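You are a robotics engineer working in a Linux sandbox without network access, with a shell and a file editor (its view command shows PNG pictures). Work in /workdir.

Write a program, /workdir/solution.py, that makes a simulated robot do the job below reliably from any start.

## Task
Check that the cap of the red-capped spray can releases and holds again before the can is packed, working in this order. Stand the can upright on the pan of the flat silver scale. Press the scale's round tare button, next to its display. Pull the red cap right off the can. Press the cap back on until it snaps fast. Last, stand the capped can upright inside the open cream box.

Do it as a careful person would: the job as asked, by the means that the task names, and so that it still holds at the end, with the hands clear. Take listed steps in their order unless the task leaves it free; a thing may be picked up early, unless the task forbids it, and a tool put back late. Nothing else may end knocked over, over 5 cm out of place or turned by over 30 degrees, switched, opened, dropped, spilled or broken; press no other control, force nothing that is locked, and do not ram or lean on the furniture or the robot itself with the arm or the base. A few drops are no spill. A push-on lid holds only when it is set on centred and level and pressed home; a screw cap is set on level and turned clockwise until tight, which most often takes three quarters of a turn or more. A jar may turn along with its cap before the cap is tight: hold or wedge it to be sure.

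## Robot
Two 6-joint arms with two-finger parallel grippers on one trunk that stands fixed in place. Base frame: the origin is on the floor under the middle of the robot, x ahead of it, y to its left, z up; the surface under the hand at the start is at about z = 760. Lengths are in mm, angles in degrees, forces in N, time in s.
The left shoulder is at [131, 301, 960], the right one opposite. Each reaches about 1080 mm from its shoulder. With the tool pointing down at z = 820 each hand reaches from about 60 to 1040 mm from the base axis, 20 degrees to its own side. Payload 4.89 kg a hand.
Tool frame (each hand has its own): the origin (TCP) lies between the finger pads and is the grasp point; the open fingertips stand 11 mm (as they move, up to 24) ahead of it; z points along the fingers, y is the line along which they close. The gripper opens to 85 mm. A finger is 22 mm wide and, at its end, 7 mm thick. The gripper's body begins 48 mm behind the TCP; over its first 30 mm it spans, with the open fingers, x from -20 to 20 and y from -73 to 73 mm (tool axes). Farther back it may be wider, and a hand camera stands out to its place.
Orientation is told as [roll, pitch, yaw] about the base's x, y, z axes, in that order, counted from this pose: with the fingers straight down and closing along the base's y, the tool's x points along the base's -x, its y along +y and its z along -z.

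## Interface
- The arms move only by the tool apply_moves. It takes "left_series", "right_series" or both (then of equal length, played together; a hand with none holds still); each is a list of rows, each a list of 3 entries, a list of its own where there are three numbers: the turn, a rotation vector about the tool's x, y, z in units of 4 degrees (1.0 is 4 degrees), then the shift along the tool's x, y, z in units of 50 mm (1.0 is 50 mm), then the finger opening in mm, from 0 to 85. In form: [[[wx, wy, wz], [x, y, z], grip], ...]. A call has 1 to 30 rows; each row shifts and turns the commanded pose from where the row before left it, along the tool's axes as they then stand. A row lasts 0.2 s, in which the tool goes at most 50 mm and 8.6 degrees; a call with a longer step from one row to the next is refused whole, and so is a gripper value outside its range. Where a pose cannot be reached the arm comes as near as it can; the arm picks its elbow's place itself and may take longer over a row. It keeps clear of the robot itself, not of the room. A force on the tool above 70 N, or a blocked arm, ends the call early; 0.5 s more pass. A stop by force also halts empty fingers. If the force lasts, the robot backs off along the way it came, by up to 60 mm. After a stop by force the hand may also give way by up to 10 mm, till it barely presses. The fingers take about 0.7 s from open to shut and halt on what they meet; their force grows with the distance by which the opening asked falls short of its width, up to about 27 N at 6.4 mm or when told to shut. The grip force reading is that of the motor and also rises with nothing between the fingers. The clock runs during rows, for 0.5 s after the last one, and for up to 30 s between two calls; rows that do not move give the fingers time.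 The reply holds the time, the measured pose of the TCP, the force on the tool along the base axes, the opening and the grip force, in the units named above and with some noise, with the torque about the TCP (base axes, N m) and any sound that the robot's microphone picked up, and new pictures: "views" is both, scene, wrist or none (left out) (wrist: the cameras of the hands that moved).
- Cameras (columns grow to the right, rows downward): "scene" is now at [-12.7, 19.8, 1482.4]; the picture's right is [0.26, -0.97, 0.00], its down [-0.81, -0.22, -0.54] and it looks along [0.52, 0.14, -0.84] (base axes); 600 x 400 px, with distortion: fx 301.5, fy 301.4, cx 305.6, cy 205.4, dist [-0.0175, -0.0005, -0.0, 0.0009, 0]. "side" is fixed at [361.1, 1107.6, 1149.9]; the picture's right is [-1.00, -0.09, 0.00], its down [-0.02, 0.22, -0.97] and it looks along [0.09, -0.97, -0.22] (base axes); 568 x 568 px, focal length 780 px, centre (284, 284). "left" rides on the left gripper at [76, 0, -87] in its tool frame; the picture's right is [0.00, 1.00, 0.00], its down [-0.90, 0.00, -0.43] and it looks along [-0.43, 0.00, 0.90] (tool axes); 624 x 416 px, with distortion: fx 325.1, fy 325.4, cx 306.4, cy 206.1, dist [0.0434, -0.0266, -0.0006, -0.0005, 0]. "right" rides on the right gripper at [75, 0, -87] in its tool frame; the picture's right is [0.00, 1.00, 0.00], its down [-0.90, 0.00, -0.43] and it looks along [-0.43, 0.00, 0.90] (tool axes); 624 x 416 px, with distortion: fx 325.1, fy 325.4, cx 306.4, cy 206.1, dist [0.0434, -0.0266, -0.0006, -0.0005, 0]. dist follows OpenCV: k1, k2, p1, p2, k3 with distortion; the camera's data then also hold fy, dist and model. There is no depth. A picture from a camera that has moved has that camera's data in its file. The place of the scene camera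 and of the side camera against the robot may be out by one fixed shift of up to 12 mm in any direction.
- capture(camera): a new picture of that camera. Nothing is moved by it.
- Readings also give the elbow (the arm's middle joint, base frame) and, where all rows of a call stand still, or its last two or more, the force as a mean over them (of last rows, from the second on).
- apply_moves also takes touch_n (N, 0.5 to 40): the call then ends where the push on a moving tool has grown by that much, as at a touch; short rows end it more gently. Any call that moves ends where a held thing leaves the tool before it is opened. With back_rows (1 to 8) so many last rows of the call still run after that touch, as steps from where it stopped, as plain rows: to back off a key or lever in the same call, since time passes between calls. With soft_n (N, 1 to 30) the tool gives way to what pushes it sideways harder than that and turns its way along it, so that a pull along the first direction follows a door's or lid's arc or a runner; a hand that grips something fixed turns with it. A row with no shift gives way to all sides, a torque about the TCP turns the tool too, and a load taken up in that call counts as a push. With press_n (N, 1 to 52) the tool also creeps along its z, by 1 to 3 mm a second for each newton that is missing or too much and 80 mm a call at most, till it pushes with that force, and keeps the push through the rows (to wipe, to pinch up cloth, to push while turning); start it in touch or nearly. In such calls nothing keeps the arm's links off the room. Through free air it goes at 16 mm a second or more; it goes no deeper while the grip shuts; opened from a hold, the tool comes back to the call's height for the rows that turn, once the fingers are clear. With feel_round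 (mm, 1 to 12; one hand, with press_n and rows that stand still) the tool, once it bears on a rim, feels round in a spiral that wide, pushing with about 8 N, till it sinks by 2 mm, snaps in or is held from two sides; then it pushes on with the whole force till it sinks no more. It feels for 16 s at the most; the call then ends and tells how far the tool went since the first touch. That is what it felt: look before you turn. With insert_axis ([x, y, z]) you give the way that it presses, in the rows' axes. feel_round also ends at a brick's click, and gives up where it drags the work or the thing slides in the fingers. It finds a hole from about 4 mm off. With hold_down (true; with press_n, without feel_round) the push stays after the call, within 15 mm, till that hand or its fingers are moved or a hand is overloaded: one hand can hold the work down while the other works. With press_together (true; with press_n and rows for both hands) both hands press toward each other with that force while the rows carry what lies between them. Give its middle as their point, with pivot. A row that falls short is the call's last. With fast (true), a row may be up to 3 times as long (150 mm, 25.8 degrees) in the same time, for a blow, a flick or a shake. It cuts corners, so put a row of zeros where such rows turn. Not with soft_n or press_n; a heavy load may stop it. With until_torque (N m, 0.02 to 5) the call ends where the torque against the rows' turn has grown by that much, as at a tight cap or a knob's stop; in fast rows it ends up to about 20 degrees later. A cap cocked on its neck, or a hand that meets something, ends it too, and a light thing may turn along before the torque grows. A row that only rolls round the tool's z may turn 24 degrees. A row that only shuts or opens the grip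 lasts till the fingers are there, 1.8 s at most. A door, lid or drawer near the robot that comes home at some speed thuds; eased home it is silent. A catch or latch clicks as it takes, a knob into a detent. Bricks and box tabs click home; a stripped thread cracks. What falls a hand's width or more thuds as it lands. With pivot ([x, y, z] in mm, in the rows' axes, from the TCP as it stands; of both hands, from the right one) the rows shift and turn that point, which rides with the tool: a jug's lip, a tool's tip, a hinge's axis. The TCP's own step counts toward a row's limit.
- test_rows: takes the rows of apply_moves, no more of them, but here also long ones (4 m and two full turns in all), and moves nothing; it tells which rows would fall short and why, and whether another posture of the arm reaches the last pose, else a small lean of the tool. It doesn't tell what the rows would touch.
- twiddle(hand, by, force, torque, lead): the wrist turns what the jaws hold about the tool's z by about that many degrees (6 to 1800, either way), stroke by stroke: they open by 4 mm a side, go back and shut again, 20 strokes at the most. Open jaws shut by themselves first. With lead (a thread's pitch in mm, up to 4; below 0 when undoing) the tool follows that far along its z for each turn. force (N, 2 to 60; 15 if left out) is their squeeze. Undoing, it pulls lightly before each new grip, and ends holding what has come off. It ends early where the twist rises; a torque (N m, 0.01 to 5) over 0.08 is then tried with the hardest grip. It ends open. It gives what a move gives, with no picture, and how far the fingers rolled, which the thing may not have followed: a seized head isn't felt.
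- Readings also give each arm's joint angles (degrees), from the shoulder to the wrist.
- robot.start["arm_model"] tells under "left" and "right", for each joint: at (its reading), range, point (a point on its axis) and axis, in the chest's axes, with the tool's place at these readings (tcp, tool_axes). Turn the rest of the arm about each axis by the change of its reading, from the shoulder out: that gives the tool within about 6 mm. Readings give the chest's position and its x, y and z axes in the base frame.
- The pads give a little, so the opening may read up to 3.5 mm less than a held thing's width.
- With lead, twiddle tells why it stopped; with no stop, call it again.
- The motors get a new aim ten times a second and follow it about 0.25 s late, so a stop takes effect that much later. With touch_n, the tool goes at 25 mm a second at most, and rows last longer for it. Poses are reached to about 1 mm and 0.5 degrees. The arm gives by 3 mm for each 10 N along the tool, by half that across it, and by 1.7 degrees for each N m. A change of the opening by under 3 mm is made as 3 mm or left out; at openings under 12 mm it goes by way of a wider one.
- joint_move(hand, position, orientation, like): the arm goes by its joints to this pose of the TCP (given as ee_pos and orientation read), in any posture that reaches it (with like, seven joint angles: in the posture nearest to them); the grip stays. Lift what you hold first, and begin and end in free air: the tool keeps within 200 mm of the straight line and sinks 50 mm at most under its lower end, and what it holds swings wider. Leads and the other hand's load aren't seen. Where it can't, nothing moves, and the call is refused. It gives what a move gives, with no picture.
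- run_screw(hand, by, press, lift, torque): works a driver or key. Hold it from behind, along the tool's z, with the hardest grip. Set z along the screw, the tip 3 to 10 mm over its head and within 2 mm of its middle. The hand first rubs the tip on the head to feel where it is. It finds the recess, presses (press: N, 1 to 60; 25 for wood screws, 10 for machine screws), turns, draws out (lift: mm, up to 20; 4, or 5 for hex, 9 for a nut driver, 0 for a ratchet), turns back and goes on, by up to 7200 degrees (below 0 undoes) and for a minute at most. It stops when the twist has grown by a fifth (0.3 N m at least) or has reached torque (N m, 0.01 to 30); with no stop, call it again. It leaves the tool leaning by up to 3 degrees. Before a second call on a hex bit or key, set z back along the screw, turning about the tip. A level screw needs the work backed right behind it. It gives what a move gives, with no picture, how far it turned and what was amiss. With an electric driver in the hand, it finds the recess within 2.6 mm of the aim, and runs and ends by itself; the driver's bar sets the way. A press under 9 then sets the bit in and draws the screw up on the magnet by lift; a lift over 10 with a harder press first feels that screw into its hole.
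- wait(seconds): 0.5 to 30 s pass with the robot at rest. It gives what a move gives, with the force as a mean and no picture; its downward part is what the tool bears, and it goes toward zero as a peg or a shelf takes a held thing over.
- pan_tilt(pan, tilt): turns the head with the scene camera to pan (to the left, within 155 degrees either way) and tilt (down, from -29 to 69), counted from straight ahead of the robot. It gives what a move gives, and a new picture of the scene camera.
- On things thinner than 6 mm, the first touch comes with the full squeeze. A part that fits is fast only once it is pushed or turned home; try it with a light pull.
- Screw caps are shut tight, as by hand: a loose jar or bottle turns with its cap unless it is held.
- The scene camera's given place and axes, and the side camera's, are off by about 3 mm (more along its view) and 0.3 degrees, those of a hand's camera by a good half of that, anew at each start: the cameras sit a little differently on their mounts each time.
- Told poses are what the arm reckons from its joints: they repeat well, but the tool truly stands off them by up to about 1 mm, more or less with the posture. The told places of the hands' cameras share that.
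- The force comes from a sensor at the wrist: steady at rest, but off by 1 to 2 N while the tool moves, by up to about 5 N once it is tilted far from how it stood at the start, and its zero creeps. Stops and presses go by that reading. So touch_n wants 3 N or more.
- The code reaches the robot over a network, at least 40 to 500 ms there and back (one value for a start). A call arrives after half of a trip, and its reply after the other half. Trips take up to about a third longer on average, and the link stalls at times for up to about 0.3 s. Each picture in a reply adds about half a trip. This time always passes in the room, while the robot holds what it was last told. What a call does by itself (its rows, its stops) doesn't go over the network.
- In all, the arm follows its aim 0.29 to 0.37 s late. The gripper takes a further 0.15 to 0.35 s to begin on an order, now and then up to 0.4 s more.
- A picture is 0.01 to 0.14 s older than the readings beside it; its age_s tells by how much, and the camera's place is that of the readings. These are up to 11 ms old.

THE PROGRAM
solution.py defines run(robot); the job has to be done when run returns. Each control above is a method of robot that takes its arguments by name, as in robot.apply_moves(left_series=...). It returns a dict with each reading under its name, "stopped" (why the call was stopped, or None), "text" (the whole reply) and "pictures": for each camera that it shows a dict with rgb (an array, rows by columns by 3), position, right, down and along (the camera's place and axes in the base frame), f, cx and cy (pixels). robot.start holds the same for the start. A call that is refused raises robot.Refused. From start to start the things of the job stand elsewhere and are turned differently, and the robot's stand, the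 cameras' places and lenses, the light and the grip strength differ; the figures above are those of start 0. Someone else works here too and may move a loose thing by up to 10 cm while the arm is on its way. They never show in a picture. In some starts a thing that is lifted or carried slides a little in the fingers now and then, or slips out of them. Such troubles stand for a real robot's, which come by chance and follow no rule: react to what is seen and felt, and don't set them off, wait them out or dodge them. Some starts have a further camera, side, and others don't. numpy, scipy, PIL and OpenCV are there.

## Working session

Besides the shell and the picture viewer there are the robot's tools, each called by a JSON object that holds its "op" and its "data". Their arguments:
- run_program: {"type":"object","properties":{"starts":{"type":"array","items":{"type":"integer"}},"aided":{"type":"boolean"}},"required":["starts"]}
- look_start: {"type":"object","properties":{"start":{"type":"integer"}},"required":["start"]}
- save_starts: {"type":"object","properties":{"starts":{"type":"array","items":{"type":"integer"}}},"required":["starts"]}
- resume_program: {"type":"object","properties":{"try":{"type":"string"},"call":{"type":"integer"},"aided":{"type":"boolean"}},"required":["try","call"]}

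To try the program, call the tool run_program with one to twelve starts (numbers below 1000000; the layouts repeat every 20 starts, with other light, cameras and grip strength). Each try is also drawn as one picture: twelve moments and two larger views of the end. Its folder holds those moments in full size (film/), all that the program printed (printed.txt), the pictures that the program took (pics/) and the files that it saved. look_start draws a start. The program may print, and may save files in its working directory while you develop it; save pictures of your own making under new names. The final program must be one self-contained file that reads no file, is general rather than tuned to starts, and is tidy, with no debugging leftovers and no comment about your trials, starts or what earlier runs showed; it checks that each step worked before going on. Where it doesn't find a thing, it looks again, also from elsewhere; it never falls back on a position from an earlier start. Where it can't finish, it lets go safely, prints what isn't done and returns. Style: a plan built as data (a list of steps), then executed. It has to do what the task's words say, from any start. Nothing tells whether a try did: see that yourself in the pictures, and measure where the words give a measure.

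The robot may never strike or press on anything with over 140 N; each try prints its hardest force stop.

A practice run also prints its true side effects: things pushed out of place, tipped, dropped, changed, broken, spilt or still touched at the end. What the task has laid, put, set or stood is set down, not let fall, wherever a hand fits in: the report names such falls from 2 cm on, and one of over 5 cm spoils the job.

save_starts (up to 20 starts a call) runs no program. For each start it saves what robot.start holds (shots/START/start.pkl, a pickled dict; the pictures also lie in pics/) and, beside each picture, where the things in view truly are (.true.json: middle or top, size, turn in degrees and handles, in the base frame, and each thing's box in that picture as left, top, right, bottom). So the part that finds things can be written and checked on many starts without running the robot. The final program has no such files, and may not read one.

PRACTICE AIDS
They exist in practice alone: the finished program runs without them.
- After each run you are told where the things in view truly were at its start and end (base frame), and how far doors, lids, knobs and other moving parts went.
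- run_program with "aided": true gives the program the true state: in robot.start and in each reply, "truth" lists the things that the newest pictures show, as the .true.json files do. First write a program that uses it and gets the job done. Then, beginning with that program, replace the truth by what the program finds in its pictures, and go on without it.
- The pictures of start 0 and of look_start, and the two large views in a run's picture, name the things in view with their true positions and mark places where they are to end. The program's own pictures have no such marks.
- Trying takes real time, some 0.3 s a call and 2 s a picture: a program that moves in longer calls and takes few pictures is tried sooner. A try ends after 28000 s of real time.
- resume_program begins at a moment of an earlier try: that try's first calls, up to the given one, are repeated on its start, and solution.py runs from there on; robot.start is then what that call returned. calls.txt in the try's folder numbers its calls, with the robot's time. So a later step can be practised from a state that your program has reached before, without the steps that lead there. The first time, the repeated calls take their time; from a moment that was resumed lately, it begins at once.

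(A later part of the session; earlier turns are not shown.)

```bash
cd /workdir && wc -l src/*.py && cat build.sh mk.sh && cat src/00_head.py src/40_hand.py
```

```text
   83 src/00_head.py
   41 src/10_view.py
  123 src/20_flat.py
   37 src/25_panel.py
  214 src/30_can.py
  329 src/40_hand.py
  663 src/50_job.py
 1490 total
#!/bin/bash
cd /workdir; cat src/*.py > solution.py; [ "$1" = final ] || cat spy.py >> solution.py
[ -n "$2" ] && cat "$2" >> solution.py
python3 -c "import ast;ast.parse(open('solution.py').read())" && wc -l solution.py
#!/bin/bash
cd /workdir; ./build.sh dev x/faults.py; echo "$1" >> solution.py
"""Weigh, tare, uncap, recap and pack a spray can with a two-armed robot.

The left hand stands the can on the scale, presses the tare button and holds the can's body.
The right hand pulls the cap off, presses it home again and stands the can in the box.
Lengths are in mm, angles in degrees and forces in N; places are in the robot's base frame.
"""
from collections import namedtuple
from contextlib import suppress
from functools import partial
from itertools import cycle, product

import cv2
import numpy as np
from scipy.optimize import least_squares
from scipy.spatial.transform import Rotation

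# The things of the job.
TABLE_Z = 760.0
CAN_RADIUS, CAN_HEIGHT, CAP_HEIGHT = 33.0, 176.0, 46.0
PAN_Z, BOX_FLOOR_Z, RIM_Z = TABLE_Z + 18, TABLE_Z + 3, TABLE_Z + 177
Outline = namedtuple("Outline", "length width corner z")
SCALE = Outline(219.0, 169.0, 19.0, PAN_Z)
BOX = Outline(276.0, 197.0, 37.0, RIM_Z - 2)
BOX_LIP, BOX_TAPER = 10.0, 18.0
LATCH_REACH, LATCH_Z = (158.0, 45.0), RIM_Z - 55
PAN_AT, DISPLAY_AT, BUTTON_AT = (18.0, 0.0), (-85.5, 0.0), (-85.5, -55.0)
BUTTON_RADIUS, BUTTON_Z = 9.0, PAN_Z + 3

UP = np.array([0.0, 0.0, 1.0])


# ---------------------------------------------------------------- geometry

def turn(axes, degrees):
    return Rotation.from_euler(axes, degrees, degrees=True).as_matrix()


def heading(degrees):
    return np.array([np.cos(np.radians(degrees)), np.sin(np.radians(degrees)), 0.0])


def bearing(vector):
    return float(np.degrees(np.arctan2(vector[1], vector[0])))


def wrap(degrees, period=360.0):
    return (degrees + period / 2) % period - period / 2


def at(point, z):
    return np.array([point[0], point[1], z], float)


def flat_distance(a, b):
    return float(np.hypot(a[0] - b[0], a[1] - b[1]))


class Flat(namedtuple("Flat", "x y yaw shape score")):
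    """A level rounded rectangle: the scale's plate or the box's rim."""

    @property
    def middle(self):
        return np.array([self.x, self.y, self.shape.z])

    def point(self, local):
        local = np.asarray(local, float)
        return (self.middle + local[..., :1] * heading(self.yaw)
                + local[..., 1:2] * heading(self.yaw + 90))

    def local(self, point):
        offset = np.asarray(point, float)[..., :2] - (self.x, self.y)
        return offset @ turn("z", self.yaw)[:2, :2]

    def gap(self, point):
        """Level distance of points from the outline, below zero inside it."""
        core = np.array(self.shape[:2]) / 2 - self.shape.corner
        beyond = np.abs(self.local(point)) - core
        return (np.linalg.norm(np.maximum(beyond, 0), axis=-1)
                + np.minimum(beyond.max(axis=-1), 0) - self.shape.corner)


# ---------------------------------------------------------------- seeing



# ---------------------------------------------------------------- moving

OPEN, SHUT, SHUT_TIP = 85.0, 0.0, 23.5
ROW_TIME, MOST_ROWS = 0.2, 30
WRIST_RANGE, LOOK_LEANS = 172.0, (0.0, -22.0)
TRAVEL_Z, LOOK_Z, RETREAT = TABLE_Z + 270, TABLE_Z + 320, 75.0
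TOOL_LENGTH, WRIST_LINK, FOREARM_OFFSET, WRIST_RADIUS, ARM_LENGTH = 242.0, 100.0, 127.0, 68.0, 790.0
FINGERS_DOWN = np.diag([-1.0, 1.0, -1.0])
CAMERA_AT, CAMERA_SIGHT = np.array([76.0, 0.0, -87.0]), np.array([-0.43, 0.0, 0.9])
# The open gripper as blocks in the tool's frame: fingertips, knuckles, palm, camera and shaft.
GRIPPER = np.array([[(-11, 43, -20), (11, 50, 18)], [(-11, -50, -20), (11, -43, 18)],
                    [(-15, 43, -48), (15, 64, -20)], [(-15, -64, -48), (15, -43, -20)],
                    [(-20, -73, -78), (20, 73, -48)], [(55, -22, -112), (95, 22, -75)],
                    [(-40, -45, -280), (40, 45, -78)]], float)
GRIPPER_POINTS = np.array([point for block in GRIPPER for point in product(
    *(np.linspace(low, high, int((high - low) / 25) + 2) for low, high in block.T))])


class Trouble(Exception):
    """Something has not gone as planned."""


def tool_axes(yaw, lean):
    """Fingers down and tipped by lean toward the heading yaw; the camera looks that way too."""
    return turn("z", yaw) @ turn("y", -lean) @ FINGERS_DOWN


def slope(axis, yaw):
    """How far an axis is tipped from the vertical toward the heading yaw."""
    return float(np.degrees(np.arctan2(axis @ heading(yaw), axis[2])))


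def tips_at(point, yaw, lean):
    """Where a hand has to be for the tips of its shut fingers to be at a point."""
    return point - SHUT_TIP * tool_axes(yaw, lean)[:, 2]


def in_free_air(place):
    return at(place, max(place[2], TRAVEL_Z))


def drawn_back(place, yaw, lean):
    """Where level fingers are clear of the can that they held; others leave it straight up."""
    return place + RETREAT * (lean < -75) * heading(yaw)


def yaw_and_lean(axes):
    yaw = bearing(axes[:, 1]) - 90
    return yaw, -slope(-axes[:, 2], yaw)


class Link:
    """The robot, its latest readings and what it has heard lately."""

    def __init__(self, robot):
        self.robot = robot
        self.reading = dict(robot.start)
        self.sounds = ""

    def call(self, control, **arguments):
        try:
            reply = getattr(self.robot, control)(**arguments)
        except self.robot.Refused as refusal:
            raise Trouble(f"{control} was refused: {refusal}") from None
        self.reading.update(reply)
        self.sounds += " ".join(line for line in reply["text"].splitlines() if line.startswith("heard"))
        return reply

    def wait(self, seconds):
        self.call("wait", seconds=seconds)

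    def listen(self):
        self.sounds = ""

    def heard(self, sound):
        return sound in self.sounds


class Hand:
    """One arm. Its fingers always close along a level line, so a pose is a place, a yaw and a lean."""

    def __init__(self, link, name):
        self.link, self.name = link, name
        self.side = 1 if name == "left" else -1
        joints = np.array(link.reading["arm_model"][name]["point"]) + link.reading["chest position"]
        self.base = joints[0]
        self.wrist_offset = flat_distance(joints[0], joints[1])
        self.opening = OPEN
        self.load = self.taken = self.first_sight = self.idle_force = None
        self.stay()

    def read(self, key):
        return np.array(self.link.reading[f"{self.name}_{key}"], float)

    @property
    def place(self):
        return self.read("ee_pos")

    @property
    def axes(self):
        return turn("xyz", self.read("orientation")) @ FINGERS_DOWN

    @property
    def force(self):
        return self.read("ft_force")

    @property
    def holding(self):
        """Whether the fingers are shut on something about as wide as the can."""
        return self.opening == SHUT and 45 < self.read("finger_gap") < 2 * CAN_RADIUS + 5

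    @property
    def held(self):
        """The pose of what the hand holds."""
        return Can(self.place + self.axes @ self.load.cap, self.axes @ self.load.axis)

    @property
    def weight(self):
        """How much harder the hand is pulled down than before it took hold."""
        return float(self.idle_force[2] - self.force[2])

    def in_fingers(self, can):
        """A pose in the tool's frame, centred between the fingers."""
        cap, axis = (np.array([can.cap - self.place, can.axis]) @ self.axes) * (1, 0, 1)
        return Can(cap, axis / np.linalg.norm(axis))

    def take(self, can):
        """Shut the fingers on the can or on its cap, and note how it looks there."""
        self.idle_force = self.force
        self.set_fingers(SHUT)
        if not self.holding:
            self.set_fingers(OPEN)
            raise Trouble(f"the {self.name} hand closed on nothing")
        self.load = self.taken = self.in_fingers(can)
        self.first_sight = self.sight_of_cap(self.picture())

    def sight_of_cap(self, view):
        """Where the picture shows the held cap's middle, in the tool's frame; None if it doesn't."""
        look = Colours(view, last_row=view.project(self.place)[1])
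        seen = refine_can([look], self.held, whole=False, shifts=UP[None], tilts=(), spread=15.0)
        return self.in_fingers(seen).cap if look.quality(seen, whole=False)[0] > 0.5 else None

    def check_load(self):
        """Look whether the load has slid in the fingers; give the picture."""
        view = self.picture()
        if not self.holding:
            raise Trouble(f"the {self.name} hand lost what it held")
        sight = self.sight_of_cap(view)
        if sight is not None:
            slid = sight - (self.taken.cap if self.first_sight is None else self.first_sight)
            self.load = Can(self.taken.cap + slid * (np.linalg.norm(slid) > 3), self.taken.axis)
        return view

    def stay(self):
        """Take the measured pose as the one that is wanted and was last ordered."""
        self.aim, self.ordered = self.place, (self.place, self.axes)
        self.yaw, self.lean = yaw_and_lean(self.axes)

    def reach(self, place):
        return flat_distance(place, self.base)

    def outward(self, place):
        return bearing(place - self.base)

    def arm_heading(self, place):
        """The way the arm points while its wrist is over a place."""
        offset = np.arcsin(self.wrist_offset / max(self.reach(place), self.wrist_offset))
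        return self.outward(place) + self.side * np.degrees(offset)

    def wrist(self, place, axes):
        """The wrist's two joints at a pose of the tool, and how far they are from lining up (0 to 1)."""
        outer = place - TOOL_LENGTH * axes[:, 2]
        link = np.cross(axes[:, 2], heading(self.arm_heading(outer) + 90))
        bend = max(np.linalg.norm(link), 1e-6)
        return outer, outer - WRIST_LINK * link / bend, bend

    def hull(self, place, axes):
        """Points on the gripper, on the wrist and on the forearm's end at a pose of the tool."""
        outer, inner, _ = self.wrist(place, axes)
        forearm = inner + FOREARM_OFFSET * heading(self.arm_heading(outer) + 90 * self.side)
        joints = np.linspace(inner, forearm, 3)[:, None] + WRIST_RADIUS * sphere(30)
        return np.concatenate([place + GRIPPER_POINTS @ axes.T, *joints])

    def strain(self, place, yaw, lean=0.0):
        """How far a pose lies outside those that the arm takes with ease."""
        outer, inner, bend = self.wrist(place, tool_axes(yaw, lean))
        stretch = np.sqrt(max(np.sum((inner - self.base) ** 2) - self.wrist_offset ** 2, 0.0))
        return max(stretch - ARM_LENGTH, 300 - self.reach(outer), 260 - np.hypot(*outer[:2]),
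                   200 * (0.45 - bend), 0.0)

    def reachable_yaw(self, yaw, place):
        """The nearest yaw within the wrist's range, counted on from the way the arm points."""
        middle = self.arm_heading(place)
        return middle + np.clip(wrap(yaw - middle), -WRIST_RANGE, WRIST_RANGE)

    def gap(self, points):
        """How far points lie outside the gripper."""
        local = ((points - self.place) @ self.axes)[:, None]
        return np.maximum(GRIPPER[:, 0] - local, local - GRIPPER[:, 1]).max(axis=2).min(axis=1)

    def move(self, place=None, yaw=None, lean=None, opening=None, speed=220.0, spin=36.0,
             touch=None, bearing_on=False):
        """Go straight to a pose at this speed (mm/s) and spin (degrees/s).

        With touch, stop where the force has grown by that much, and tell whether it did.
        A hand that bears on something moves on from its last order, not from where it is.
        """
        if not bearing_on:
            self.ordered = self.place, self.axes
        self.aim = self.aim if place is None else np.array(place, float)
        self.yaw = self.reachable_yaw(self.yaw if yaw is None else yaw, self.aim)
        self.lean = self.lean if lean is None else lean
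        loaded = self.holding and opening is None
        self.opening = self.opening if opening is None else opening
        rows = self.rows(self.ordered, (self.aim, self.yaw, self.lean), speed, spin, loaded and not touch)
        rows += [self.still_row()] * (2 if bearing_on else 0)
        self.ordered = self.aim, tool_axes(self.yaw, self.lean)
        options, stop = {"touch_n": touch} if touch else {}, None
        try:
            while rows and not stop:
                options[f"{self.name}_series"], rows = rows[:MOST_ROWS], rows[MOST_ROWS:]
                stop = self.link.call("apply_moves", **options)["stopped"]
            if loaded and not (self.holding and "left the tool" not in (stop or "")):
                raise Trouble(f"the {self.name} hand lost what it held")
            if stop and not touch:
                raise Trouble(f"the {self.name} arm was stopped")
            if not stop and not bearing_on and np.linalg.norm(self.place - self.aim) > 10:
                raise Trouble(f"the {self.name} hand fell short of its aim")
        except Trouble:
            self.stay()
            raise
        if stop:
            self.stay()
        return bool(stop)

    def rows(self, start, end, speed, spin, eased=False):
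        """The rows that lead from a place with its tool axes to a pose."""
        yaw, lean = yaw_and_lean(start[1])
        nearest = self.reachable_yaw(yaw, start[0])
        first = np.r_[start[0], nearest + wrap(yaw - nearest), lean]
        way = np.hstack(end) - first
        seconds = max(np.linalg.norm(way[:3]) / speed, np.linalg.norm(way[3:]) / spin, ROW_TIME)
        shares = np.linspace(0, 1, int(np.ceil(seconds / ROW_TIME * (1.5 if eased else 1))) + 1)[1:]
        if eased:
            shares -= np.sin(2 * np.pi * shares) / (4 * np.pi)
        stages = [start] + [(pose[:3], tool_axes(*pose[3:])) for pose in first + shares[:, None] * way]
        return [[(Rotation.from_matrix(axes.T @ next_axes).as_rotvec(degrees=True) / 4).tolist(),
                 ((next_place - place) @ axes / 50).tolist(), self.opening]
                for (place, axes), (next_place, next_axes) in zip(stages, stages[1:])]

    def still_row(self):
        return [[0.0] * 3, [0.0] * 3, self.opening]

    def can_reach(self, poses):
        """Whether the arm could go straight to these poses, one after the other."""
        start, rows = (self.place, self.axes), []
        for place, yaw, lean in poses:
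            yaw = self.reachable_yaw(yaw, place)
            rows += self.rows(start, (place, yaw, lean), 750.0, 120.0)
            start = place, tool_axes(yaw, lean)
        reply = self.link.call("test_rows", **{f"{self.name}_series": rows[:MOST_ROWS]})
        return "fall short" not in reply["text"]

    def can_travel(self, places, yaw, lean):
        """Whether the arm could go by way of the free air to these places."""
        return self.can_reach((place, yaw, lean) for place in (in_free_air(places[0]), *places))

    def shift(self, by, **options):
        return self.move(self.aim + by, **options)

    def rest(self, rows=1, **options):
        return self.link.call("apply_moves", **{f"{self.name}_series": [self.still_row()] * rows}, **options)

    def set_fingers(self, opening):
        self.opening = opening
        self.rest()

    def picture(self):
        """A picture from the hand at rest; the readings that come with it are steady too."""
        return View(self.rest(2, views="wrist")["pictures"][self.name])

    def withdraw(self):
        """Take the empty hand out of the things and up into free air."""
        if self.aim[2] < TRAVEL_Z - 5:
            if self.lean < -75:
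                with suppress(Trouble):
                    self.move(drawn_back(self.aim, self.yaw, self.lean), speed=120.0)
            self.move(in_free_air(self.aim), speed=160.0)

    def travel(self, place, yaw, lean=0.0, opening=OPEN):
        """Bring the empty hand to a pose by way of the free air."""
        self.withdraw()
        self.move(in_free_air(place), yaw, lean, opening)
        if place[2] < TRAVEL_Z:
            self.move(place, speed=160.0)

    def look_from(self, target, yaw, z=LOOK_Z, beside=0.0, lean=0.0):
        """Where the hand has to be to have a target in the middle of its picture."""
        camera, sight = np.array([CAMERA_AT, CAMERA_SIGHT]) @ tool_axes(yaw, lean).T
        place = target + sight * (z + camera[2] - target[2]) / sight[2] - camera
        return place + beside * heading(yaw + 90)

    def look_at(self, target, z=LOOK_Z, besides=(0.0,), hidden=lambda camera: 0.0):
        """Pictures of a target, from poses that are easy for the arm and where little hides it."""
        def stations(yaw, lean):
            return [self.look_from(target, yaw, z, beside, lean) for beside in besides]

        def effort(option):
            yaw, lean = option
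            return abs(yaw - outward) / 10 + abs(lean) + sum(
                self.strain(place, yaw, lean) + hidden(place + tool_axes(yaw, lean) @ CAMERA_AT)
                for place in stations(yaw, lean))

        outward, views = self.outward(target), []
        for yaw, lean in sorted(product(outward + np.arange(-150, 151, 15), LOOK_LEANS), key=effort):
            if self.can_travel(stations(yaw, lean), yaw, lean):
                for place in stations(yaw, lean):
                    self.travel(place, yaw, lean)
                    views.append(self.picture())
                return views
        raise Trouble(f"the {self.name} hand cannot look there")

    def park(self):
        """Put the hand out of the other's way, unless it holds something."""
        place = at(self.base + (370, self.side * 130, 0), TABLE_Z + 390)
        if not self.holding and np.linalg.norm(self.aim - place) > 5:
            self.travel(place, 0.0)
```

```bash
cd /workdir && sed -n 1,420p src/50_job.py
```

```text
# ---------------------------------------------------------------- the job

WORK_MIDDLE, WORK_REACH, MOVED_REACH = (500.0, 0.0), 600.0, 130.0
HEAD_POSES = ((0, 55), (25, 50), (-25, 50), (0, 68))
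CAP_GRIP, BODY_GRIP, LEAST_HOLD = CAN_HEIGHT - 26, 82.0, 10.0
SIDE_YAW, SIDE_LEAN = 75.0, -85.0
CARRY_SPEED, CLEARANCE, APPROACH = 120.0, 50.0, 75.0
CAP_LIFT, MOST_PUSH, CAN_WEIGHT = 80.0, 52.0, 3.0

Grip = namedtuple("Grip", "effort hand place yaw lean end_lean")


class Bench:
    """The two hands and what they know of the things on the worktop.

    While the cap is off, `can` is the pose of the cap alone and `bare` that of the can under it.
    """

    def __init__(self, robot):
        self.link = Link(robot)
        self.left, self.right = Hand(self.link, "left"), Hand(self.link, "right")
        self.scale = self.box = self.can = self.bare = None
        self.overviews = cycle(self.ways_to_look())
        self.balked = []

    @property
    def whole(self):
        return self.bare is None

    def other(self, hand):
        return self.right if hand is self.left else self.left

    def hand_for(self, hand, place):
        """This hand, or the other one if the place is too far for it; the idle one makes way."""
        hand = hand if hand.reach(place) < 900 else self.other(hand)
        self.other(hand).park()
        return hand

    # ------------------------------------------------------------ finding things

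    def ways_to_look(self):
        """Ways to take a picture of the worktop."""
        def scene():
            return View(self.link.call("capture", camera="scene")["pictures"]["scene"])

        def into_box():
            if not self.box:
                return scene()
            floor = at(self.box.middle, BOX_FLOOR_Z)
            hand = self.hand_for(self.right, floor)
            return hand.look_at(floor, RIM_Z + 200, hidden=partial(self.hidden, floor))[0]

        def head(pan, tilt):
            self.right.park()
            self.left.park()
            return View(self.link.call("pan_tilt", pan=pan, tilt=tilt)["pictures"]["scene"])

        def wrist(hand, target):
            return self.hand_for(hand, target).look_at(target, TABLE_Z + 420)[0]

        ways = [scene] + [partial(head, *pose) for pose in HEAD_POSES]
        ways.insert(2, into_box)
        return ways + [partial(wrist, hand, np.array([x, y * hand.side, TABLE_Z]))
                       for hand in (self.left, self.right)
                       for x, y in ((480, 400), (620, 100), (300, 100))]

    def survey(self):
        """Look round until the scale, the box and the can all have a rough place."""
        for _ in range(14):
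            if self.scale and self.box and self.can:
                return
            view = next(self.overviews)()
            self.scale = self.scale or find_scale(view, WORK_MIDDLE, WORK_REACH)
            self.box = self.box or find_box(view, WORK_MIDDLE, WORK_REACH)
            self.can = self.can or self.make_out([Colours(view)], 0.4)
        missing = [name for name in ("scale", "box", "can") if not getattr(self, name)]
        if missing:
            raise Trouble("not found: " + ", ".join(missing))

    def look_at_scale(self):
        self.right.park()
        hand, scale = self.left, self.scale
        hand.travel(hand.look_from(scale.middle, scale.yaw, TRAVEL_Z), scale.yaw)
        self.scale = find_scale(hand.picture(), scale.middle, MOVED_REACH, 0.6)
        if not self.scale:
            raise Trouble("the scale is not where it was seen")

    def look_at_box(self):
        view = self.hand_for(self.right, self.box.middle).look_at(self.box.middle, RIM_Z + 260)[0]
        self.box = find_box(view, self.box.middle, MOVED_REACH)
        if not self.box:
            raise Trouble("the box is not where it was seen")

    def hidden(self, target, camera):
        """How far the box's rim reaches into a camera's sight of a thing at the target."""
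        crossing = target + (camera - target) * (RIM_Z - target[2]) / (camera[2] - target[2])
        return 2 * max(70 - self.box.gap(crossing) * (-1 if self.in_box(target) else 1), 0.0)

    def make_out(self, looks, least, **where):
        """The pose of the can, or of its lone cap, if all pictures show it clearly enough."""
        can = find_can(looks, self.whole, **where)
        return can if can and all(look.quality(can, self.whole)[0] > least for look in looks) else None

    def at_rest(self, looks, can):
        """Sharpen a pose that is nearly upright or nearly flat by setting it on its support."""
        support = self.support(self.middle_of(can))
        sunk = can.cap[2] - depth_below_cap(can.axis, self.whole) < support - 4
        if can.tilt < 9 or can.tilt > 171:
            axis = UP
        elif abs(can.tilt - 90) < (4 if self.whole and not sunk else 12):
            axis = heading(bearing(can.axis))
        else:
            return can if self.whole or can.tilt < 90 else Can(can.cap, -can.axis)
        z = can.cap[2] if self.on_can(can) else support + depth_below_cap(axis, self.whole)
        return shift_can(looks, Can(at(can.cap, z), axis), self.whole)

    def locate_can(self, hand):
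        """Find the exact pose of the can, or of its lone cap, in two pictures from a hand."""
        self.let_go(self.left)
        for _ in range(4):
            self.survey()
            target, self.can = self.middle_of(self.can), None
            target[2] = min(target[2], PAN_Z + (110 if self.whole else CAP_MIDDLE))
            views = self.hand_for(hand, target).look_at(target, LOOK_Z, (60, -60), partial(self.hidden, target))
            looks = [Colours(view) for view in reversed(views)]
            if can := self.make_out(looks, 0.6, near=target, reach=350):
                self.can = self.at_rest(looks, can)
                if flat_distance(self.middle_of(can), target) < 70:
                    return self.can
            for look in looks:
                self.can = self.can or self.make_out([look], 0.6, near=target, reach=350)
        raise Trouble("the can could not be made out")

    def confirm_can(self, hand):
        """Check from where the hand is now that the can has not moved."""
        look = Colours(hand.picture())
        can = shift_can([look], self.can, self.whole)
        moved = can.cap - self.can.cap
        if (look.quality(can, self.whole)[0] < 0.5
                or np.linalg.norm(moved - (moved @ can.axis) * can.axis / 2) > 10):
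            raise Trouble("the can is not where it was seen")

    def middle_of(self, can):
        return can.along(BODY_GRIP if self.whole else CAP_MIDDLE)

    def on_can(self, cap):
        """Whether a lone cap is up at the top of the can."""
        return bool(cap and not self.whole and cap.cap[2] > PAN_Z + BODY_GRIP)

    def on_pan(self):
        return bool(self.can and self.can.tilt < 1
                    and flat_distance(self.can.foot, self.scale.point(PAN_AT)) < 35)

    def in_box(self, point):
        return self.box.gap(point) < -BOX_LIP

    def support(self, point):
        """The height of what a thing at this place stands on."""
        if self.scale.gap(point) < 0:
            return PAN_Z
        return BOX_FLOOR_Z if self.in_box(point) else TABLE_Z

    # ------------------------------------------------------------ finding room

    def clearance(self, hand, place, yaw, lean, way_out=UP):
        """How far a hand that comes down to a pose stays from the ground, and from what stands on it."""
        points = hand.hull(place, tool_axes(yaw, lean))
        ground = points[:, 2] - np.where(self.scale.gap(points) < 4, PAN_Z, TABLE_Z)
        points = np.concatenate([points + rise * way_out for rise in range(0, 160, 30)])
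        depth = np.clip((RIM_Z - points[:, 2]) / (RIM_Z - TABLE_Z), 0, 1)
        wall = self.box.gap(points) + BOX_TAPER * depth
        latch = np.maximum((np.abs(self.box.local(points)) - LATCH_REACH).max(axis=1), LATCH_Z - points[:, 2])
        wall = -wall - BOX_LIP if self.in_box(place) else np.minimum(wall - 5, latch)
        gaps = [np.maximum(wall, points[:, 2] - RIM_Z),
                np.maximum(work_area_margin(points), points[:, 2] - TRAVEL_Z)]
        if not self.whole:
            gaps.append(self.bare.gap(points))
        if self.other(hand).holding:
            gaps.append(3 * self.other(hand).gap(points))
        return ground.min(), np.min(gaps)

    def end_leans(self, yaw, lean):
        """The leans at which a hand could put down what it takes with this one, each with its cost.

        Best it then stands; else it lies in a better place. A cap on its head takes two turns.
        """
        can = self.can
        swing = 90.0 if can.tilt > 135 else slope(can.axis, yaw)
        standing, lying = lean + swing, lean + swing - 90 * np.sign(swing)
        if (-25 if can.tilt < 25 else SIDE_LEAN - 3 if self.whole else -70) <= standing <= 35:
            yield standing, abs(standing) / 20
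        elif 25 < can.tilt < 135 and abs(lying) <= 25:
            yield lying, 70.0

    def grips(self, hand):
        """The ways in which a hand has room to take the can, or its lone cap."""
        can = self.can
        tipped = np.hypot(*can.axis[:2]) * (3 < can.tilt < 177)
        outward = hand.outward(can.cap)
        yaws = bearing(can.axis) + np.array([0, 180]) if tipped else outward + np.arange(-165, 166, 15)
        if not self.whole:
            heights = CAP_GRIP, CAP_MIDDLE, CAP_MIDDLE + 3
        else:
            heights = (BODY_GRIP, 60, 100, 120, CAP_GRIP) if tipped else (CAP_GRIP,)
        for yaw, lean, height in product(yaws, range(-70, 36, 5), heights):
            for end_lean, cost in self.end_leans(yaw, lean):
                place = can.along(height)
                ground, room = self.clearance(hand, place, yaw, lean)
                room -= 10 * sum(abs(wrap(yaw - balked.yaw, 180)) < 20 for balked in self.balked
                                 if flat_distance(balked.place, place) < 15)
                own = can.gap(place + GRIPPER_POINTS @ tool_axes(yaw, lean).T, self.whole).min()
                strain = max(hand.strain(point, yaw, lean) for point in (place, in_free_air(place)))
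                if not self.whole and can.tilt < 3:
                    strain += hand.strain(in_free_air(self.bare.cap), hand.outward(self.bare.cap), lean)
                if min(ground, own - 3, room + 4) > 0 and strain < 28:
                    cost += abs(height - heights[0]) * (0.1 + tipped / 3)
                    cost += abs(wrap(yaw - outward)) / 20 + abs(lean) / 8
                    yield Grip(cost + strain + max(35 - room, 0) + max(6 - ground, 0),
                               hand, place, yaw, lean, end_lean)

    def free_spot(self, hand, lean, hang):
        """A place in the open for both hands to reach, and a yaw to put the load down there.

        The hand takes this lean just above the place, turned away from its own forearm.
        """
        def poses(place, yaw):
            over, back = at(place, PAN_Z + CLEARANCE + hang), drawn_back(place, yaw, lean)
            return [(at(place, RIM_Z + CLEARANCE + hang), yaw, hand.lean), (over, yaw, hand.lean),
                    (over, yaw, lean), (place, yaw, lean), (back, yaw, lean), (in_free_air(back), yaw, lean)]

        def merit(option):
            place, way = option[0], poses(*option)
            room = min(self.box.gap(place) - hang, self.scale.gap(place) - 30, 70,
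                       *(self.clearance(hand, *pose)[1] for pose in way[3:5]))
            return (room - 2 * max(hand.strain(*pose) for pose in way)
                    - self.other(hand).strain(place, 0.0) - flat_distance(place, hand.aim) / 30)

        cap, axis = np.array(hand.load) @ tool_axes(0.0, lean).T
        z = TABLE_Z + depth_below_cap(axis, self.whole) - cap[2]
        places = [np.array([x, y, z]) for x in range(280, 690, 40) for y in range(-280, int(self.scale.y), 40)]
        options = [(place, hand.outward(place) + hand.side * swing) for place in places
                   if min(self.box.gap(place), self.scale.gap(place)) > 45 for swing in (35, 55, 75)]
        for option in sorted(options, key=merit, reverse=True)[:20]:
            if hand.can_reach(poses(*option)):
                return option
        raise Trouble("there is no room to stand the can up")

    def route(self, start, end):
        """Level waypoints along which a can that hangs low keeps off the box."""
        def room(a, b):
            return self.box.gap(np.linspace(a[:2], b[:2], 25)).min()

        least = min(CAN_RADIUS + 35, room(start, start) - 1, room(end, end) - 1)
        if room(start, end) >= least:
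            return [end]
        corners = [at((x, y), end[2]) for x in range(220, 740, 25) for y in range(-500, 500, 25)]
        corners = [c for c in corners if min(room(start, c), room(c, end)) >= least]
        if not corners:
            raise Trouble("there is no way round the box")
        return [min(corners, key=lambda c: flat_distance(start, c) + flat_distance(c, end)), end]

    # ------------------------------------------------------------ taking and putting

    def choose_grip(self, *hands):
        """The easiest grip that one of these hands can get to, rather the first one's; or None."""
        grips = sorted((grip for hand in hands for grip in self.grips(hand)),
                       key=lambda grip: grip.effort + 20 * hands.index(grip.hand))
        for grip in grips[:40]:
            self.other(grip.hand).park()
            if grip.hand.can_travel([grip.place], grip.yaw, grip.lean):
                return grip
        return None

    def grasp(self, *hands):
        """Close the best suited hand on the can, or on its lone cap; give the grip."""
        grip = self.choose_grip(*hands)
        if not grip:
            raise Trouble("no hand can get at the can")
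        hand = grip.hand
        hand.travel(grip.place + APPROACH * UP, grip.yaw, grip.lean)
        self.confirm_can(hand)
        if hand.move(grip.place, touch=6):
            self.balked.append(grip)
            raise Trouble(f"the {hand.name} hand met something on its way down")
        self.confirm_can(hand)
        hand.take(self.can)
        return grip

    def lift(self, hand):
        """Lift what a hand has just taken, and check that it comes along."""
        hand.shift((PAN_Z + CLEARANCE - self.support(hand.aim)) * UP, speed=60.0)
        self.check_grip(hand)

    def check_grip(self, hand):
        """Look at the held can; put it down again if it hangs by the very tips of the fingers."""
        hand.check_load()
        self.can = hand.held
        if (hand.place - self.can.foot) @ self.can.axis > CAN_HEIGHT - LEAST_HOLD:
            self.let_go(hand)
            raise Trouble("the can has slid in the fingers")

    def carry(self, hand, place, yaw=None, lean=None, **options):
        """Move a loaded hand, and keep track of where its load was last."""
        try:
            return hand.move(place, yaw, lean, **{"speed": CARRY_SPEED, **options})
        finally:
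            self.can = hand.held

    def hold_at(self, hand, point, yaw=None, height=0.0, **options):
        """Move the load, upright, until the point at this height over the can's foot is there."""
        yaw = hand.reachable_yaw(hand.yaw if yaw is None else yaw, point)
        lean = slope(FINGERS_DOWN @ hand.load.axis, 0.0)
        return self.carry(hand, point - tool_axes(yaw, lean) @ hand.load.along(height), yaw, lean, **options)

    def set_down(self, hand, foot):
        """Lower the held can until it bears on what is at this point, and let go."""
        touched = (self.hold_at(hand, foot + 12 * UP, touch=5)
                   or self.hold_at(hand, foot - 15 * UP, touch=4, speed=8.0))
        if touched:
            hand.check_load()
        if not touched or hand.held.foot[2] > foot[2] + 12:
            self.hold_at(hand, at(foot, hand.held.foot[2] + CLEARANCE))
            raise Trouble("the can did not come to rest where it should")
        hand.set_fingers(OPEN)
        hand.withdraw()

    def let_go(self, hand):
        """Lower what a hand holds until something bears it, then open and withdraw."""
        if hand.holding:
            self.other(hand).park()
            hand.move(at(hand.aim, TABLE_Z + 10), touch=4, speed=15.0)
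            hand.set_fingers(OPEN)
        hand.withdraw()

    def make_ready(self, hand):
        """See to it that the can, or its lone cap, stands upright where this hand can take it."""
        for _ in range(6):
            last = self.can
            can = self.locate_can(hand)
            if not (self.whole or self.on_can(can)):
                self.can = can = self.top_of_cap(can, last)
            under_left_arm = not (self.whole or self.on_can(can)) and can.cap[1] > self.scale.y
            if can.tilt < 1 and not under_left_arm and self.choose_grip(hand):
                return
            if self.choose_grip(self.left, self.right):
                self.stand_up()
            else:
                self.nudge()
        raise Trouble("the can could not be stood up")

    def fetch(self, hand):
        """Lift the can by its cap. A cap that comes without the can's weight is pressed on again."""
        self.make_ready(hand)
        self.grasp(hand)
        seat = hand.held.cap
        self.lift(hand)
        if hand.weight < CAN_WEIGHT / 2:
            self.recap(hand, seat)
            raise Trouble("the cap was loose")

    # ------------------------------------------------------------ putting the cap on

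    def settle_cap(self, hand, seat):
        """Lower the held cap onto the can, giving way to the dome until it sits in the middle."""
        self.hold_at(hand, seat + CAP_LIFT * UP, hand.outward(seat), CAP_MIDDLE)
        hand.rest(2)
        hand.idle_force = hand.force
        self.hold_at(hand, seat + 45 * UP, height=CAP_MIDDLE, speed=60.0)
        hand.check_load()
        if not self.hold_at(hand, seat + 14 * UP, height=CAP_MIDDLE, touch=3):
            self.hold_at(hand, seat - 12 * UP, height=CAP_MIDDLE, speed=6.0, touch=3)
        for _ in range(14):
            push = hand.force - hand.idle_force
            centred = np.linalg.norm(push[:2]) < 0.25 * push[2] + 0.5
            if push[2] > 3 and centred and hand.held.cap[2] < seat[2] + 8:
                break
            hand.shift(at(0.4 * push, -1.5 * (push[2] < 5)), bearing_on=True)

    def push_home(self, hand):
        """Push ever harder until the cap snaps or the fingers slide; tell whether it snapped."""
        start = hand.place
        for _ in range(16):
            if self.link.heard("snap") or -hand.weight > MOST_PUSH - 5 or hand.place[2] < start[2] - 6:
                break
            hand.shift(-3 * UP, bearing_on=True)
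        hand.move(hand.place, bearing_on=True)
        return self.link.heard("snap")

    def push_with_fingertips(self, hand, seat):
        """Press on the cap's top, for a cap that needs more than the grip can give."""
        top = tips_at(seat + CAP_HEIGHT / 2 * UP, hand.yaw, hand.lean)
        hand.set_fingers(OPEN)
        hand.move(top + 20 * UP, speed=80.0)
        hand.set_fingers(SHUT)
        hand.move(top - 12 * UP, speed=8.0, touch=4)
        snapped = hand.place[2] < top[2] + 9 and self.push_home(hand)
        hand.withdraw()
        return snapped

    def recap(self, hand, seat):
        """Press the held cap on at its seat and let go; tell whether it snapped and stayed."""
        self.link.listen()
        self.settle_cap(hand, seat)
        snapped = self.push_home(hand) or self.push_with_fingertips(hand, seat)
        hand.set_fingers(OPEN)
        hand.withdraw()
        return snapped and not self.link.heard("pop")

    # ------------------------------------------------------------ when something has fallen

    def top_of_cap(self, cap, last):
        """Tell a fallen cap's top from its mouth: by a fingertip, or by how it was laid down."""
        if cap.tilt > 1:
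            return Can(cap.cap, cap.axis * (-1 if last and last.axis @ cap.axis < 0 else 1))
        hand, top = self.hand_for(self.right, cap.cap), cap.along(CAN_HEIGHT + SHUT_TIP)
        hand.travel(top + 20 * UP, hand.outward(top), opening=SHUT)
        closed = hand.move(top - 14 * UP, touch=3, speed=10.0)
        hand.withdraw()
```

```bash
cd /workdir && sed -n 420,670p src/50_job.py; cat x/faults.py
```

```text
        hand.withdraw()
        return Can(cap.cap, UP if closed else -UP)

    def stand_up(self):
        """Pick up a fallen can or cap, turn it toward upright and put it down in the open."""
        grip = self.grasp(self.left, self.right)
        hand = grip.hand
        hang = max(np.linalg.norm(hand.load.foot), np.linalg.norm(hand.load.cap)) if self.whole else 40.0
        self.lift(hand)
        try:
            place, yaw = self.free_spot(hand, grip.end_lean, hang)
            low, high = PAN_Z + CLEARANCE + hang, RIM_Z + CLEARANCE + hang
            in_the_open = self.whole and self.box.gap(np.linspace(hand.aim, place, 25)).min() > hang + 40
            level = low if in_the_open else high
            self.carry(hand, at(hand.aim, level))
            self.carry(hand, at(place, level), yaw)
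            if not self.carry(hand, at(place, low), touch=6):
                self.carry(hand, hand.aim, yaw, grip.end_lean)
        finally:
            self.let_go(hand)

    def nudge(self):
        """Roll a fallen can or cap toward the open with the fingertips, to make room for a grip."""
        can, middle = self.can, self.middle_of(self.can)
        if self.box.gap(middle) > 120:
            way = at(WORK_MIDDLE, 0) - middle
        else:
            way = (self.box.middle - middle) * (1 if self.in_box(middle) else -3)
        tops = [can.cap + CAP_HEIGHT / 2 * can.axis * np.sign(can.axis[2])]
        if 70 < can.tilt < 110:
            across = heading(bearing(can.axis) + 90)
            way = across * (way @ across)
            tops = [can.along(height) + CAN_RADIUS * UP
                    for height in ((BODY_GRIP, 50, 115, 20, CAP_MIDDLE) if self.whole else (CAP_MIDDLE,))]
        yaw, stroke = bearing(-way), min(2 * np.hypot(*way[:2]), 60.0) * heading(bearing(way))

        def merit(option):
            hand, top, lean = option
            place, way_out = tips_at(top + 14 * heading(yaw), yaw, lean), -tool_axes(yaw, lean)[:, 2]
            return min(min(self.clearance(hand, point, yaw, lean, way_out)[1], 15)
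                       - hand.strain(point, yaw, lean) for point in (place, place + stroke)) - lean / 20

        hand, top, lean = max(product((self.left, self.right), tops, range(0, 41, 10)), key=merit)
        place, way_out = tips_at(top + 14 * heading(yaw), yaw, lean), -tool_axes(yaw, lean)[:, 2]
        self.other(hand).park()
        hand.travel(place + 170 * way_out, yaw, lean, SHUT)
        if (not hand.move(place + 14 * way_out, touch=4)
                and hand.move(place + 14 * (way_out - 2 * UP), touch=4, speed=8.0)):
            hand.shift(stroke - 2.5 * UP, speed=15.0, touch=25)
        hand.move(hand.aim + 30 * UP, touch=6)
        hand.move(hand.aim + 140 * way_out, speed=80.0)

    def regroup(self):
        """After trouble: take the empty hands up and let things come to rest."""
        for hand in (self.right, self.left):
            if not hand.holding:
                hand.withdraw()
        self.link.wait(2.0)


class Job(Bench):
    """The steps of the work. Each checks its result and can be begun again after trouble."""

    def __init__(self, robot):
        super().__init__(robot)
        self.seat = None

    def stand_on_pan(self):
        hand = self.left
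        if not hand.holding:
            self.survey()
            self.look_at_scale()
            self.fetch(hand)
        spot = self.scale.point(PAN_AT)
        over = spot + CLEARANCE * UP
        if self.can.foot[2] < over[2] - 6:
            self.hold_at(hand, at(self.can.foot, over[2]))
        for point in self.route(self.can.foot, over):
            self.hold_at(hand, point, self.scale.yaw)
        self.check_grip(hand)
        self.set_down(hand, spot)
        self.locate_can(hand)
        if not self.on_pan():
            raise Trouble("the can does not stand on the pan")

    def press_tare(self):
        hand = self.left
        if not self.on_pan():
            self.stand_on_pan()
        above = at(self.scale.point(BUTTON_AT), BUTTON_Z + 70)
        hand.travel(above, self.scale.yaw, opening=SHUT)
        button = find_button(hand.picture(), self.scale)
        if button is None:
            self.look_at_scale()
            raise Trouble("the tare button is not where it is due")
        clicks = 0
        for force in (6, 12, 24, 40):
            self.link.listen()
            hand.move(button + (SHUT_TIP + 7) * UP, speed=80.0)
            hand.move(button + (SHUT_TIP - 6 - force / 3) * UP, speed=4.0, touch=force)
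            hand.move(above, self.scale.yaw, 0.0, speed=80.0)
            clicks += self.link.heard("click")
            self.link.wait(3.0)
            zero = shows_zero(hand.picture(), self.scale, button)
            if zero or clicks > (zero is False):
                return
        raise Trouble("the scale did not take the tare")

    def hold_body(self):
        """Take the can on the pan round its body, from the side, with the left hand."""
        hand = self.left
        can = self.bare or self.can
        place = can.along(BODY_GRIP)
        self.right.park()
        hand.travel(place - 130 * tool_axes(SIDE_YAW, SIDE_LEAN)[:, 2], SIDE_YAW, SIDE_LEAN)
        if self.whole:
            self.confirm_can(hand)
        if hand.move(place, touch=6):
            raise Trouble("the left hand met something beside the can")
        hand.take(can)
        if self.whole:
            self.can = hand.held

    def take_cap(self):
        """Have the left hand hold the can's body and the right one the cap, wherever that is."""
        if self.whole:
            self.locate_can(self.left)
            if not self.on_pan():
                self.stand_on_pan()
        else:
            self.make_ready(self.right)
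        self.hold_body()
        self.grasp(self.right)
        self.ease_sideways()
        if self.whole:
            self.bare, self.seat = self.left.held, self.right.held.cap

    def ease_sideways(self):
        """Let the right hand give way until it no longer pushes the held can aside."""
        hand = self.right
        for _ in range(3):
            strain = (hand.force - hand.idle_force) * (1, 1, 0)
            if np.linalg.norm(strain) > 2.5:
                hand.shift(0.2 * strain, bearing_on=True)

    def pull_cap(self):
        hand = self.right
        if not (hand.holding and self.left.holding):
            self.take_cap()
        start, lean = hand.place, hand.lean
        self.link.listen()
        for step in range(12):
            hand.shift(3.5 * UP, lean=lean + 1.5 * (-1) ** step * (step > 1), bearing_on=True)
            if self.link.heard("pop") or hand.place[2] > start[2] + 12:
                break
        if hand.weight > 5:
            hand.move(hand.place, bearing_on=True)
            hand.set_fingers(OPEN)
            raise Trouble("the cap slid in the fingers and stayed on")
        over = self.seat + CAP_LIFT * UP
        self.carry(hand, at(hand.aim, over[2]), speed=60.0)
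        if Colours(self.left.picture()).quality(Can(self.seat, UP), whole=False)[0] > 0.4:
            raise Trouble("the cap is still on the can")

    def press_cap(self):
        if not (self.right.holding and self.left.holding):
            self.pull_cap()
        if not self.recap(self.right, self.seat):
            raise Trouble("the cap has not snapped fast")
        self.can, self.bare = self.left.held, None
        self.left.set_fingers(OPEN)
        self.left.withdraw()

    def pack(self):
        hand = self.right
        if not hand.holding:
            self.survey()
            self.look_at_box()
            self.fetch(hand)
        if not (self.in_box(self.can.foot) and self.can.foot[2] < RIM_Z):
            self.lift_into_box(hand)
        self.hold_at(hand, at(self.box.middle, BOX_FLOOR_Z + CLEARANCE))
        self.set_down(hand, at(self.box.middle, BOX_FLOOR_Z))
        can = self.locate_can(hand)
        self.look_at_box()
        if can.tilt > 1 or self.box.gap(can.foot) > -CAN_RADIUS:
            raise Trouble("the can does not stand in the box")
        hand.park()

    def lift_into_box(self, hand):
        """Carry the can low to the box, over its rim and a little way down into its middle."""
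        over = RIM_Z + CLEARANCE
        if self.can.foot[2] < RIM_Z:
            way = np.linspace(self.can.foot, self.box.middle, 60)
            beside = way[max(np.argmax(self.box.gap(way) < CAN_RADIUS + 70) - 1, 0)]
            self.hold_at(hand, at(beside, PAN_Z + CLEARANCE))
            self.check_grip(hand)
        self.hold_at(hand, at(self.can.foot, over))
        for _ in range(4):
            yaw = hand.yaw + wrap(self.box.yaw + 90 - hand.yaw, 180)
            self.hold_at(hand, at(self.box.middle, over), yaw)
            seen = find_box(hand.check_load(), self.box.middle, MOVED_REACH, 0.25)
            if not seen or flat_distance(seen.middle, self.box.middle) < 15:
                break
            self.box = seen
        if self.hold_at(hand, at(self.box.middle, RIM_Z - 15), touch=5):
            self.hold_at(hand, at(self.can.foot, over))
            raise Trouble("the can met something at the box's rim")


Step = namedtuple("Step", "words action tries")
PLAN = [
    Step("find the scale, the box and the can", Job.survey, 2),
    Step("stand the can on the scale's pan", Job.stand_on_pan, 12),
    Step("press the tare button", Job.press_tare, 6),
    Step("pull the cap off", Job.pull_cap, 10),
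    Step("press the cap back on", Job.press_cap, 10),
    Step("stand the can in the box", Job.pack, 12),
]


def carry_out(job, step):
    """Try a step until it has worked; tell whether it did."""
    for attempt in range(step.tries):
        try:
            if attempt:
                job.regroup()
            step.action(job)
            return True
        except Trouble as trouble:
            print(f"{step.words}: {trouble}")
    return False


def run(robot):
    job = Job(robot)
    for number, step in enumerate(PLAN):
        if not carry_out(job, step):
            for hand in (job.right, job.left):
                with suppress(Trouble):
                    job.let_go(hand)
            print("Not done:", "; ".join(left.words for left in PLAN[number:]))
            return
    print("Done: the capped can stands in the box.")

# ================================================================ development: deliberate drops
_rng = None; _done = set()
def _drop(job, hand, place, yaw, lean, name):
    _done.add(name)
    _log("!! FAULT", name, np.round(place).tolist(), round(yaw), round(lean))
    yaw = hand.reachable_yaw(yaw, place)
    while not hand.can_reach([(place, yaw, lean)]) or job.clearance(hand, place, yaw, lean)[1] < 0 and name != "box":
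        yaw = hand.reachable_yaw(_rng.uniform(-180, 180), place); lean -= 0.5
    hand.move(place, yaw, lean)
    job.can = hand.held
    hand.set_fingers(72.0); hand.withdraw(); hand.set_fingers(SHUT); hand.stay()
    raise Trouble("dropped on purpose")
_carry = Bench.carry
def _carry2(self, hand, place, yaw=None, lean=None, **o):
    global _rng
    if _rng is None: _rng = np.random.default_rng(int(abs(self.box.x * 1000 + self.scale.y * 77)) + SEED)
    r = _rng; w = _where()
    if "low" in FAULTS and "low" not in _done and w.endswith("stand_on_pan>hold_at"):
        _drop(self, hand, hand.aim + (-10 * UP), r.uniform(-180, 180), r.uniform(*LEAN), "low")
    if "cap" in FAULTS and "cap" not in _done and "settle_cap" in w:
        _drop(self, hand, hand.aim + r.uniform(*CAP_OFF) * heading(r.uniform(0, 360)), hand.yaw, hand.lean, "cap")
    if "near" in FAULTS and "near" not in _done and "lift_into_box" in w and place[2] > 1100:
        _drop(self, hand, hand.aim + (-10 * UP), r.uniform(-180, 180), r.uniform(*LEAN), "near")
    if "box" in FAULTS and "box" not in _done and "lift_into_box" in w and o.get("touch"):
        _drop(self, hand, hand.aim + r.uniform(0, 40) * heading(r.uniform(0, 360)), self.box.yaw + r.choice([0, 180]) + r.uniform(-40, 40), r.uniform(*BOX_LEAN), "box")
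    return _carry(self, hand, place, yaw, lean, **o)
Bench.carry = _carry2
_push = Job.push_home
def _push2(self, hand):
    if "tips" in FAULTS and "tips" not in _done:
        _done.add("tips"); return False
    return _push(self, hand)
Job.push_home = _push2
SEED, CAP_OFF, BOX_LEAN = 0, (10, 45), (10, 35)
LEAN = (42, 55)
_lib = Job.lift_into_box
def _lib2(self, hand):
    if "wall" in FAULTS and "wall" not in _done:
        global _rng
        if _rng is None: _rng = np.random.default_rng(int(abs(self.box.x * 1000 + self.scale.y * 77)) + SEED)
        _done.add("wall")
        for _ in range(300):
            side = _rng.integers(4) * 90; n = heading(self.box.yaw + side)
            p = self.box.middle + n * ((138 if side % 180 == 0 else 98) + 105) + _rng.uniform(-50, 50) * heading(self.box.yaw + side + 90)
            yaw = self.box.yaw + side + _rng.choice([-90, 90]) + _rng.uniform(-15, 15)
            q = at(p + 62 * heading(yaw), 835); yaw = hand.reachable_yaw(yaw, q)
            if self.scale.gap(p) > 70 and 250 < p[0] < 700 and abs(p[1]) < 350 and hand.strain(q, yaw, -72) == 0 and min(self.clearance(hand, q, yaw, -72)) > 3 and hand.can_reach([(at(q, 1140), yaw, 0), (at(q, 1140), yaw, -72), (q, yaw, -72)]): break
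        else:
            _log("!! no wall fault"); return _lib(self, hand)
        _log("!! FAULT wall", np.round(p).tolist(), round(yaw))
        hand.move(at(hand.aim, 1140)); hand.move(at(q, 1140), yaw); hand.move(lean=-72); hand.move(q); self.can = hand.held
        hand.set_fingers(OPEN); hand.withdraw(); self.link.wait(2)
        can = self.locate_can(hand); m = self.middle_of(can)
        yaw = bearing(-n); t = tips_at(at(m + 60 * n, 790), yaw, 20)
        hand.travel(t, yaw, 20, SHUT); hand.shift(-n * (self.box.gap(m) + 5), speed=90.0); hand.shift(30 * n + 30 * UP); hand.withdraw()
        raise Trouble("rolled on purpose")
    return _lib(self, hand)
Job.lift_into_box = _lib2
PACK_ONLY = [PLAN[0], PLAN[-1]._replace(tries=4)]
```

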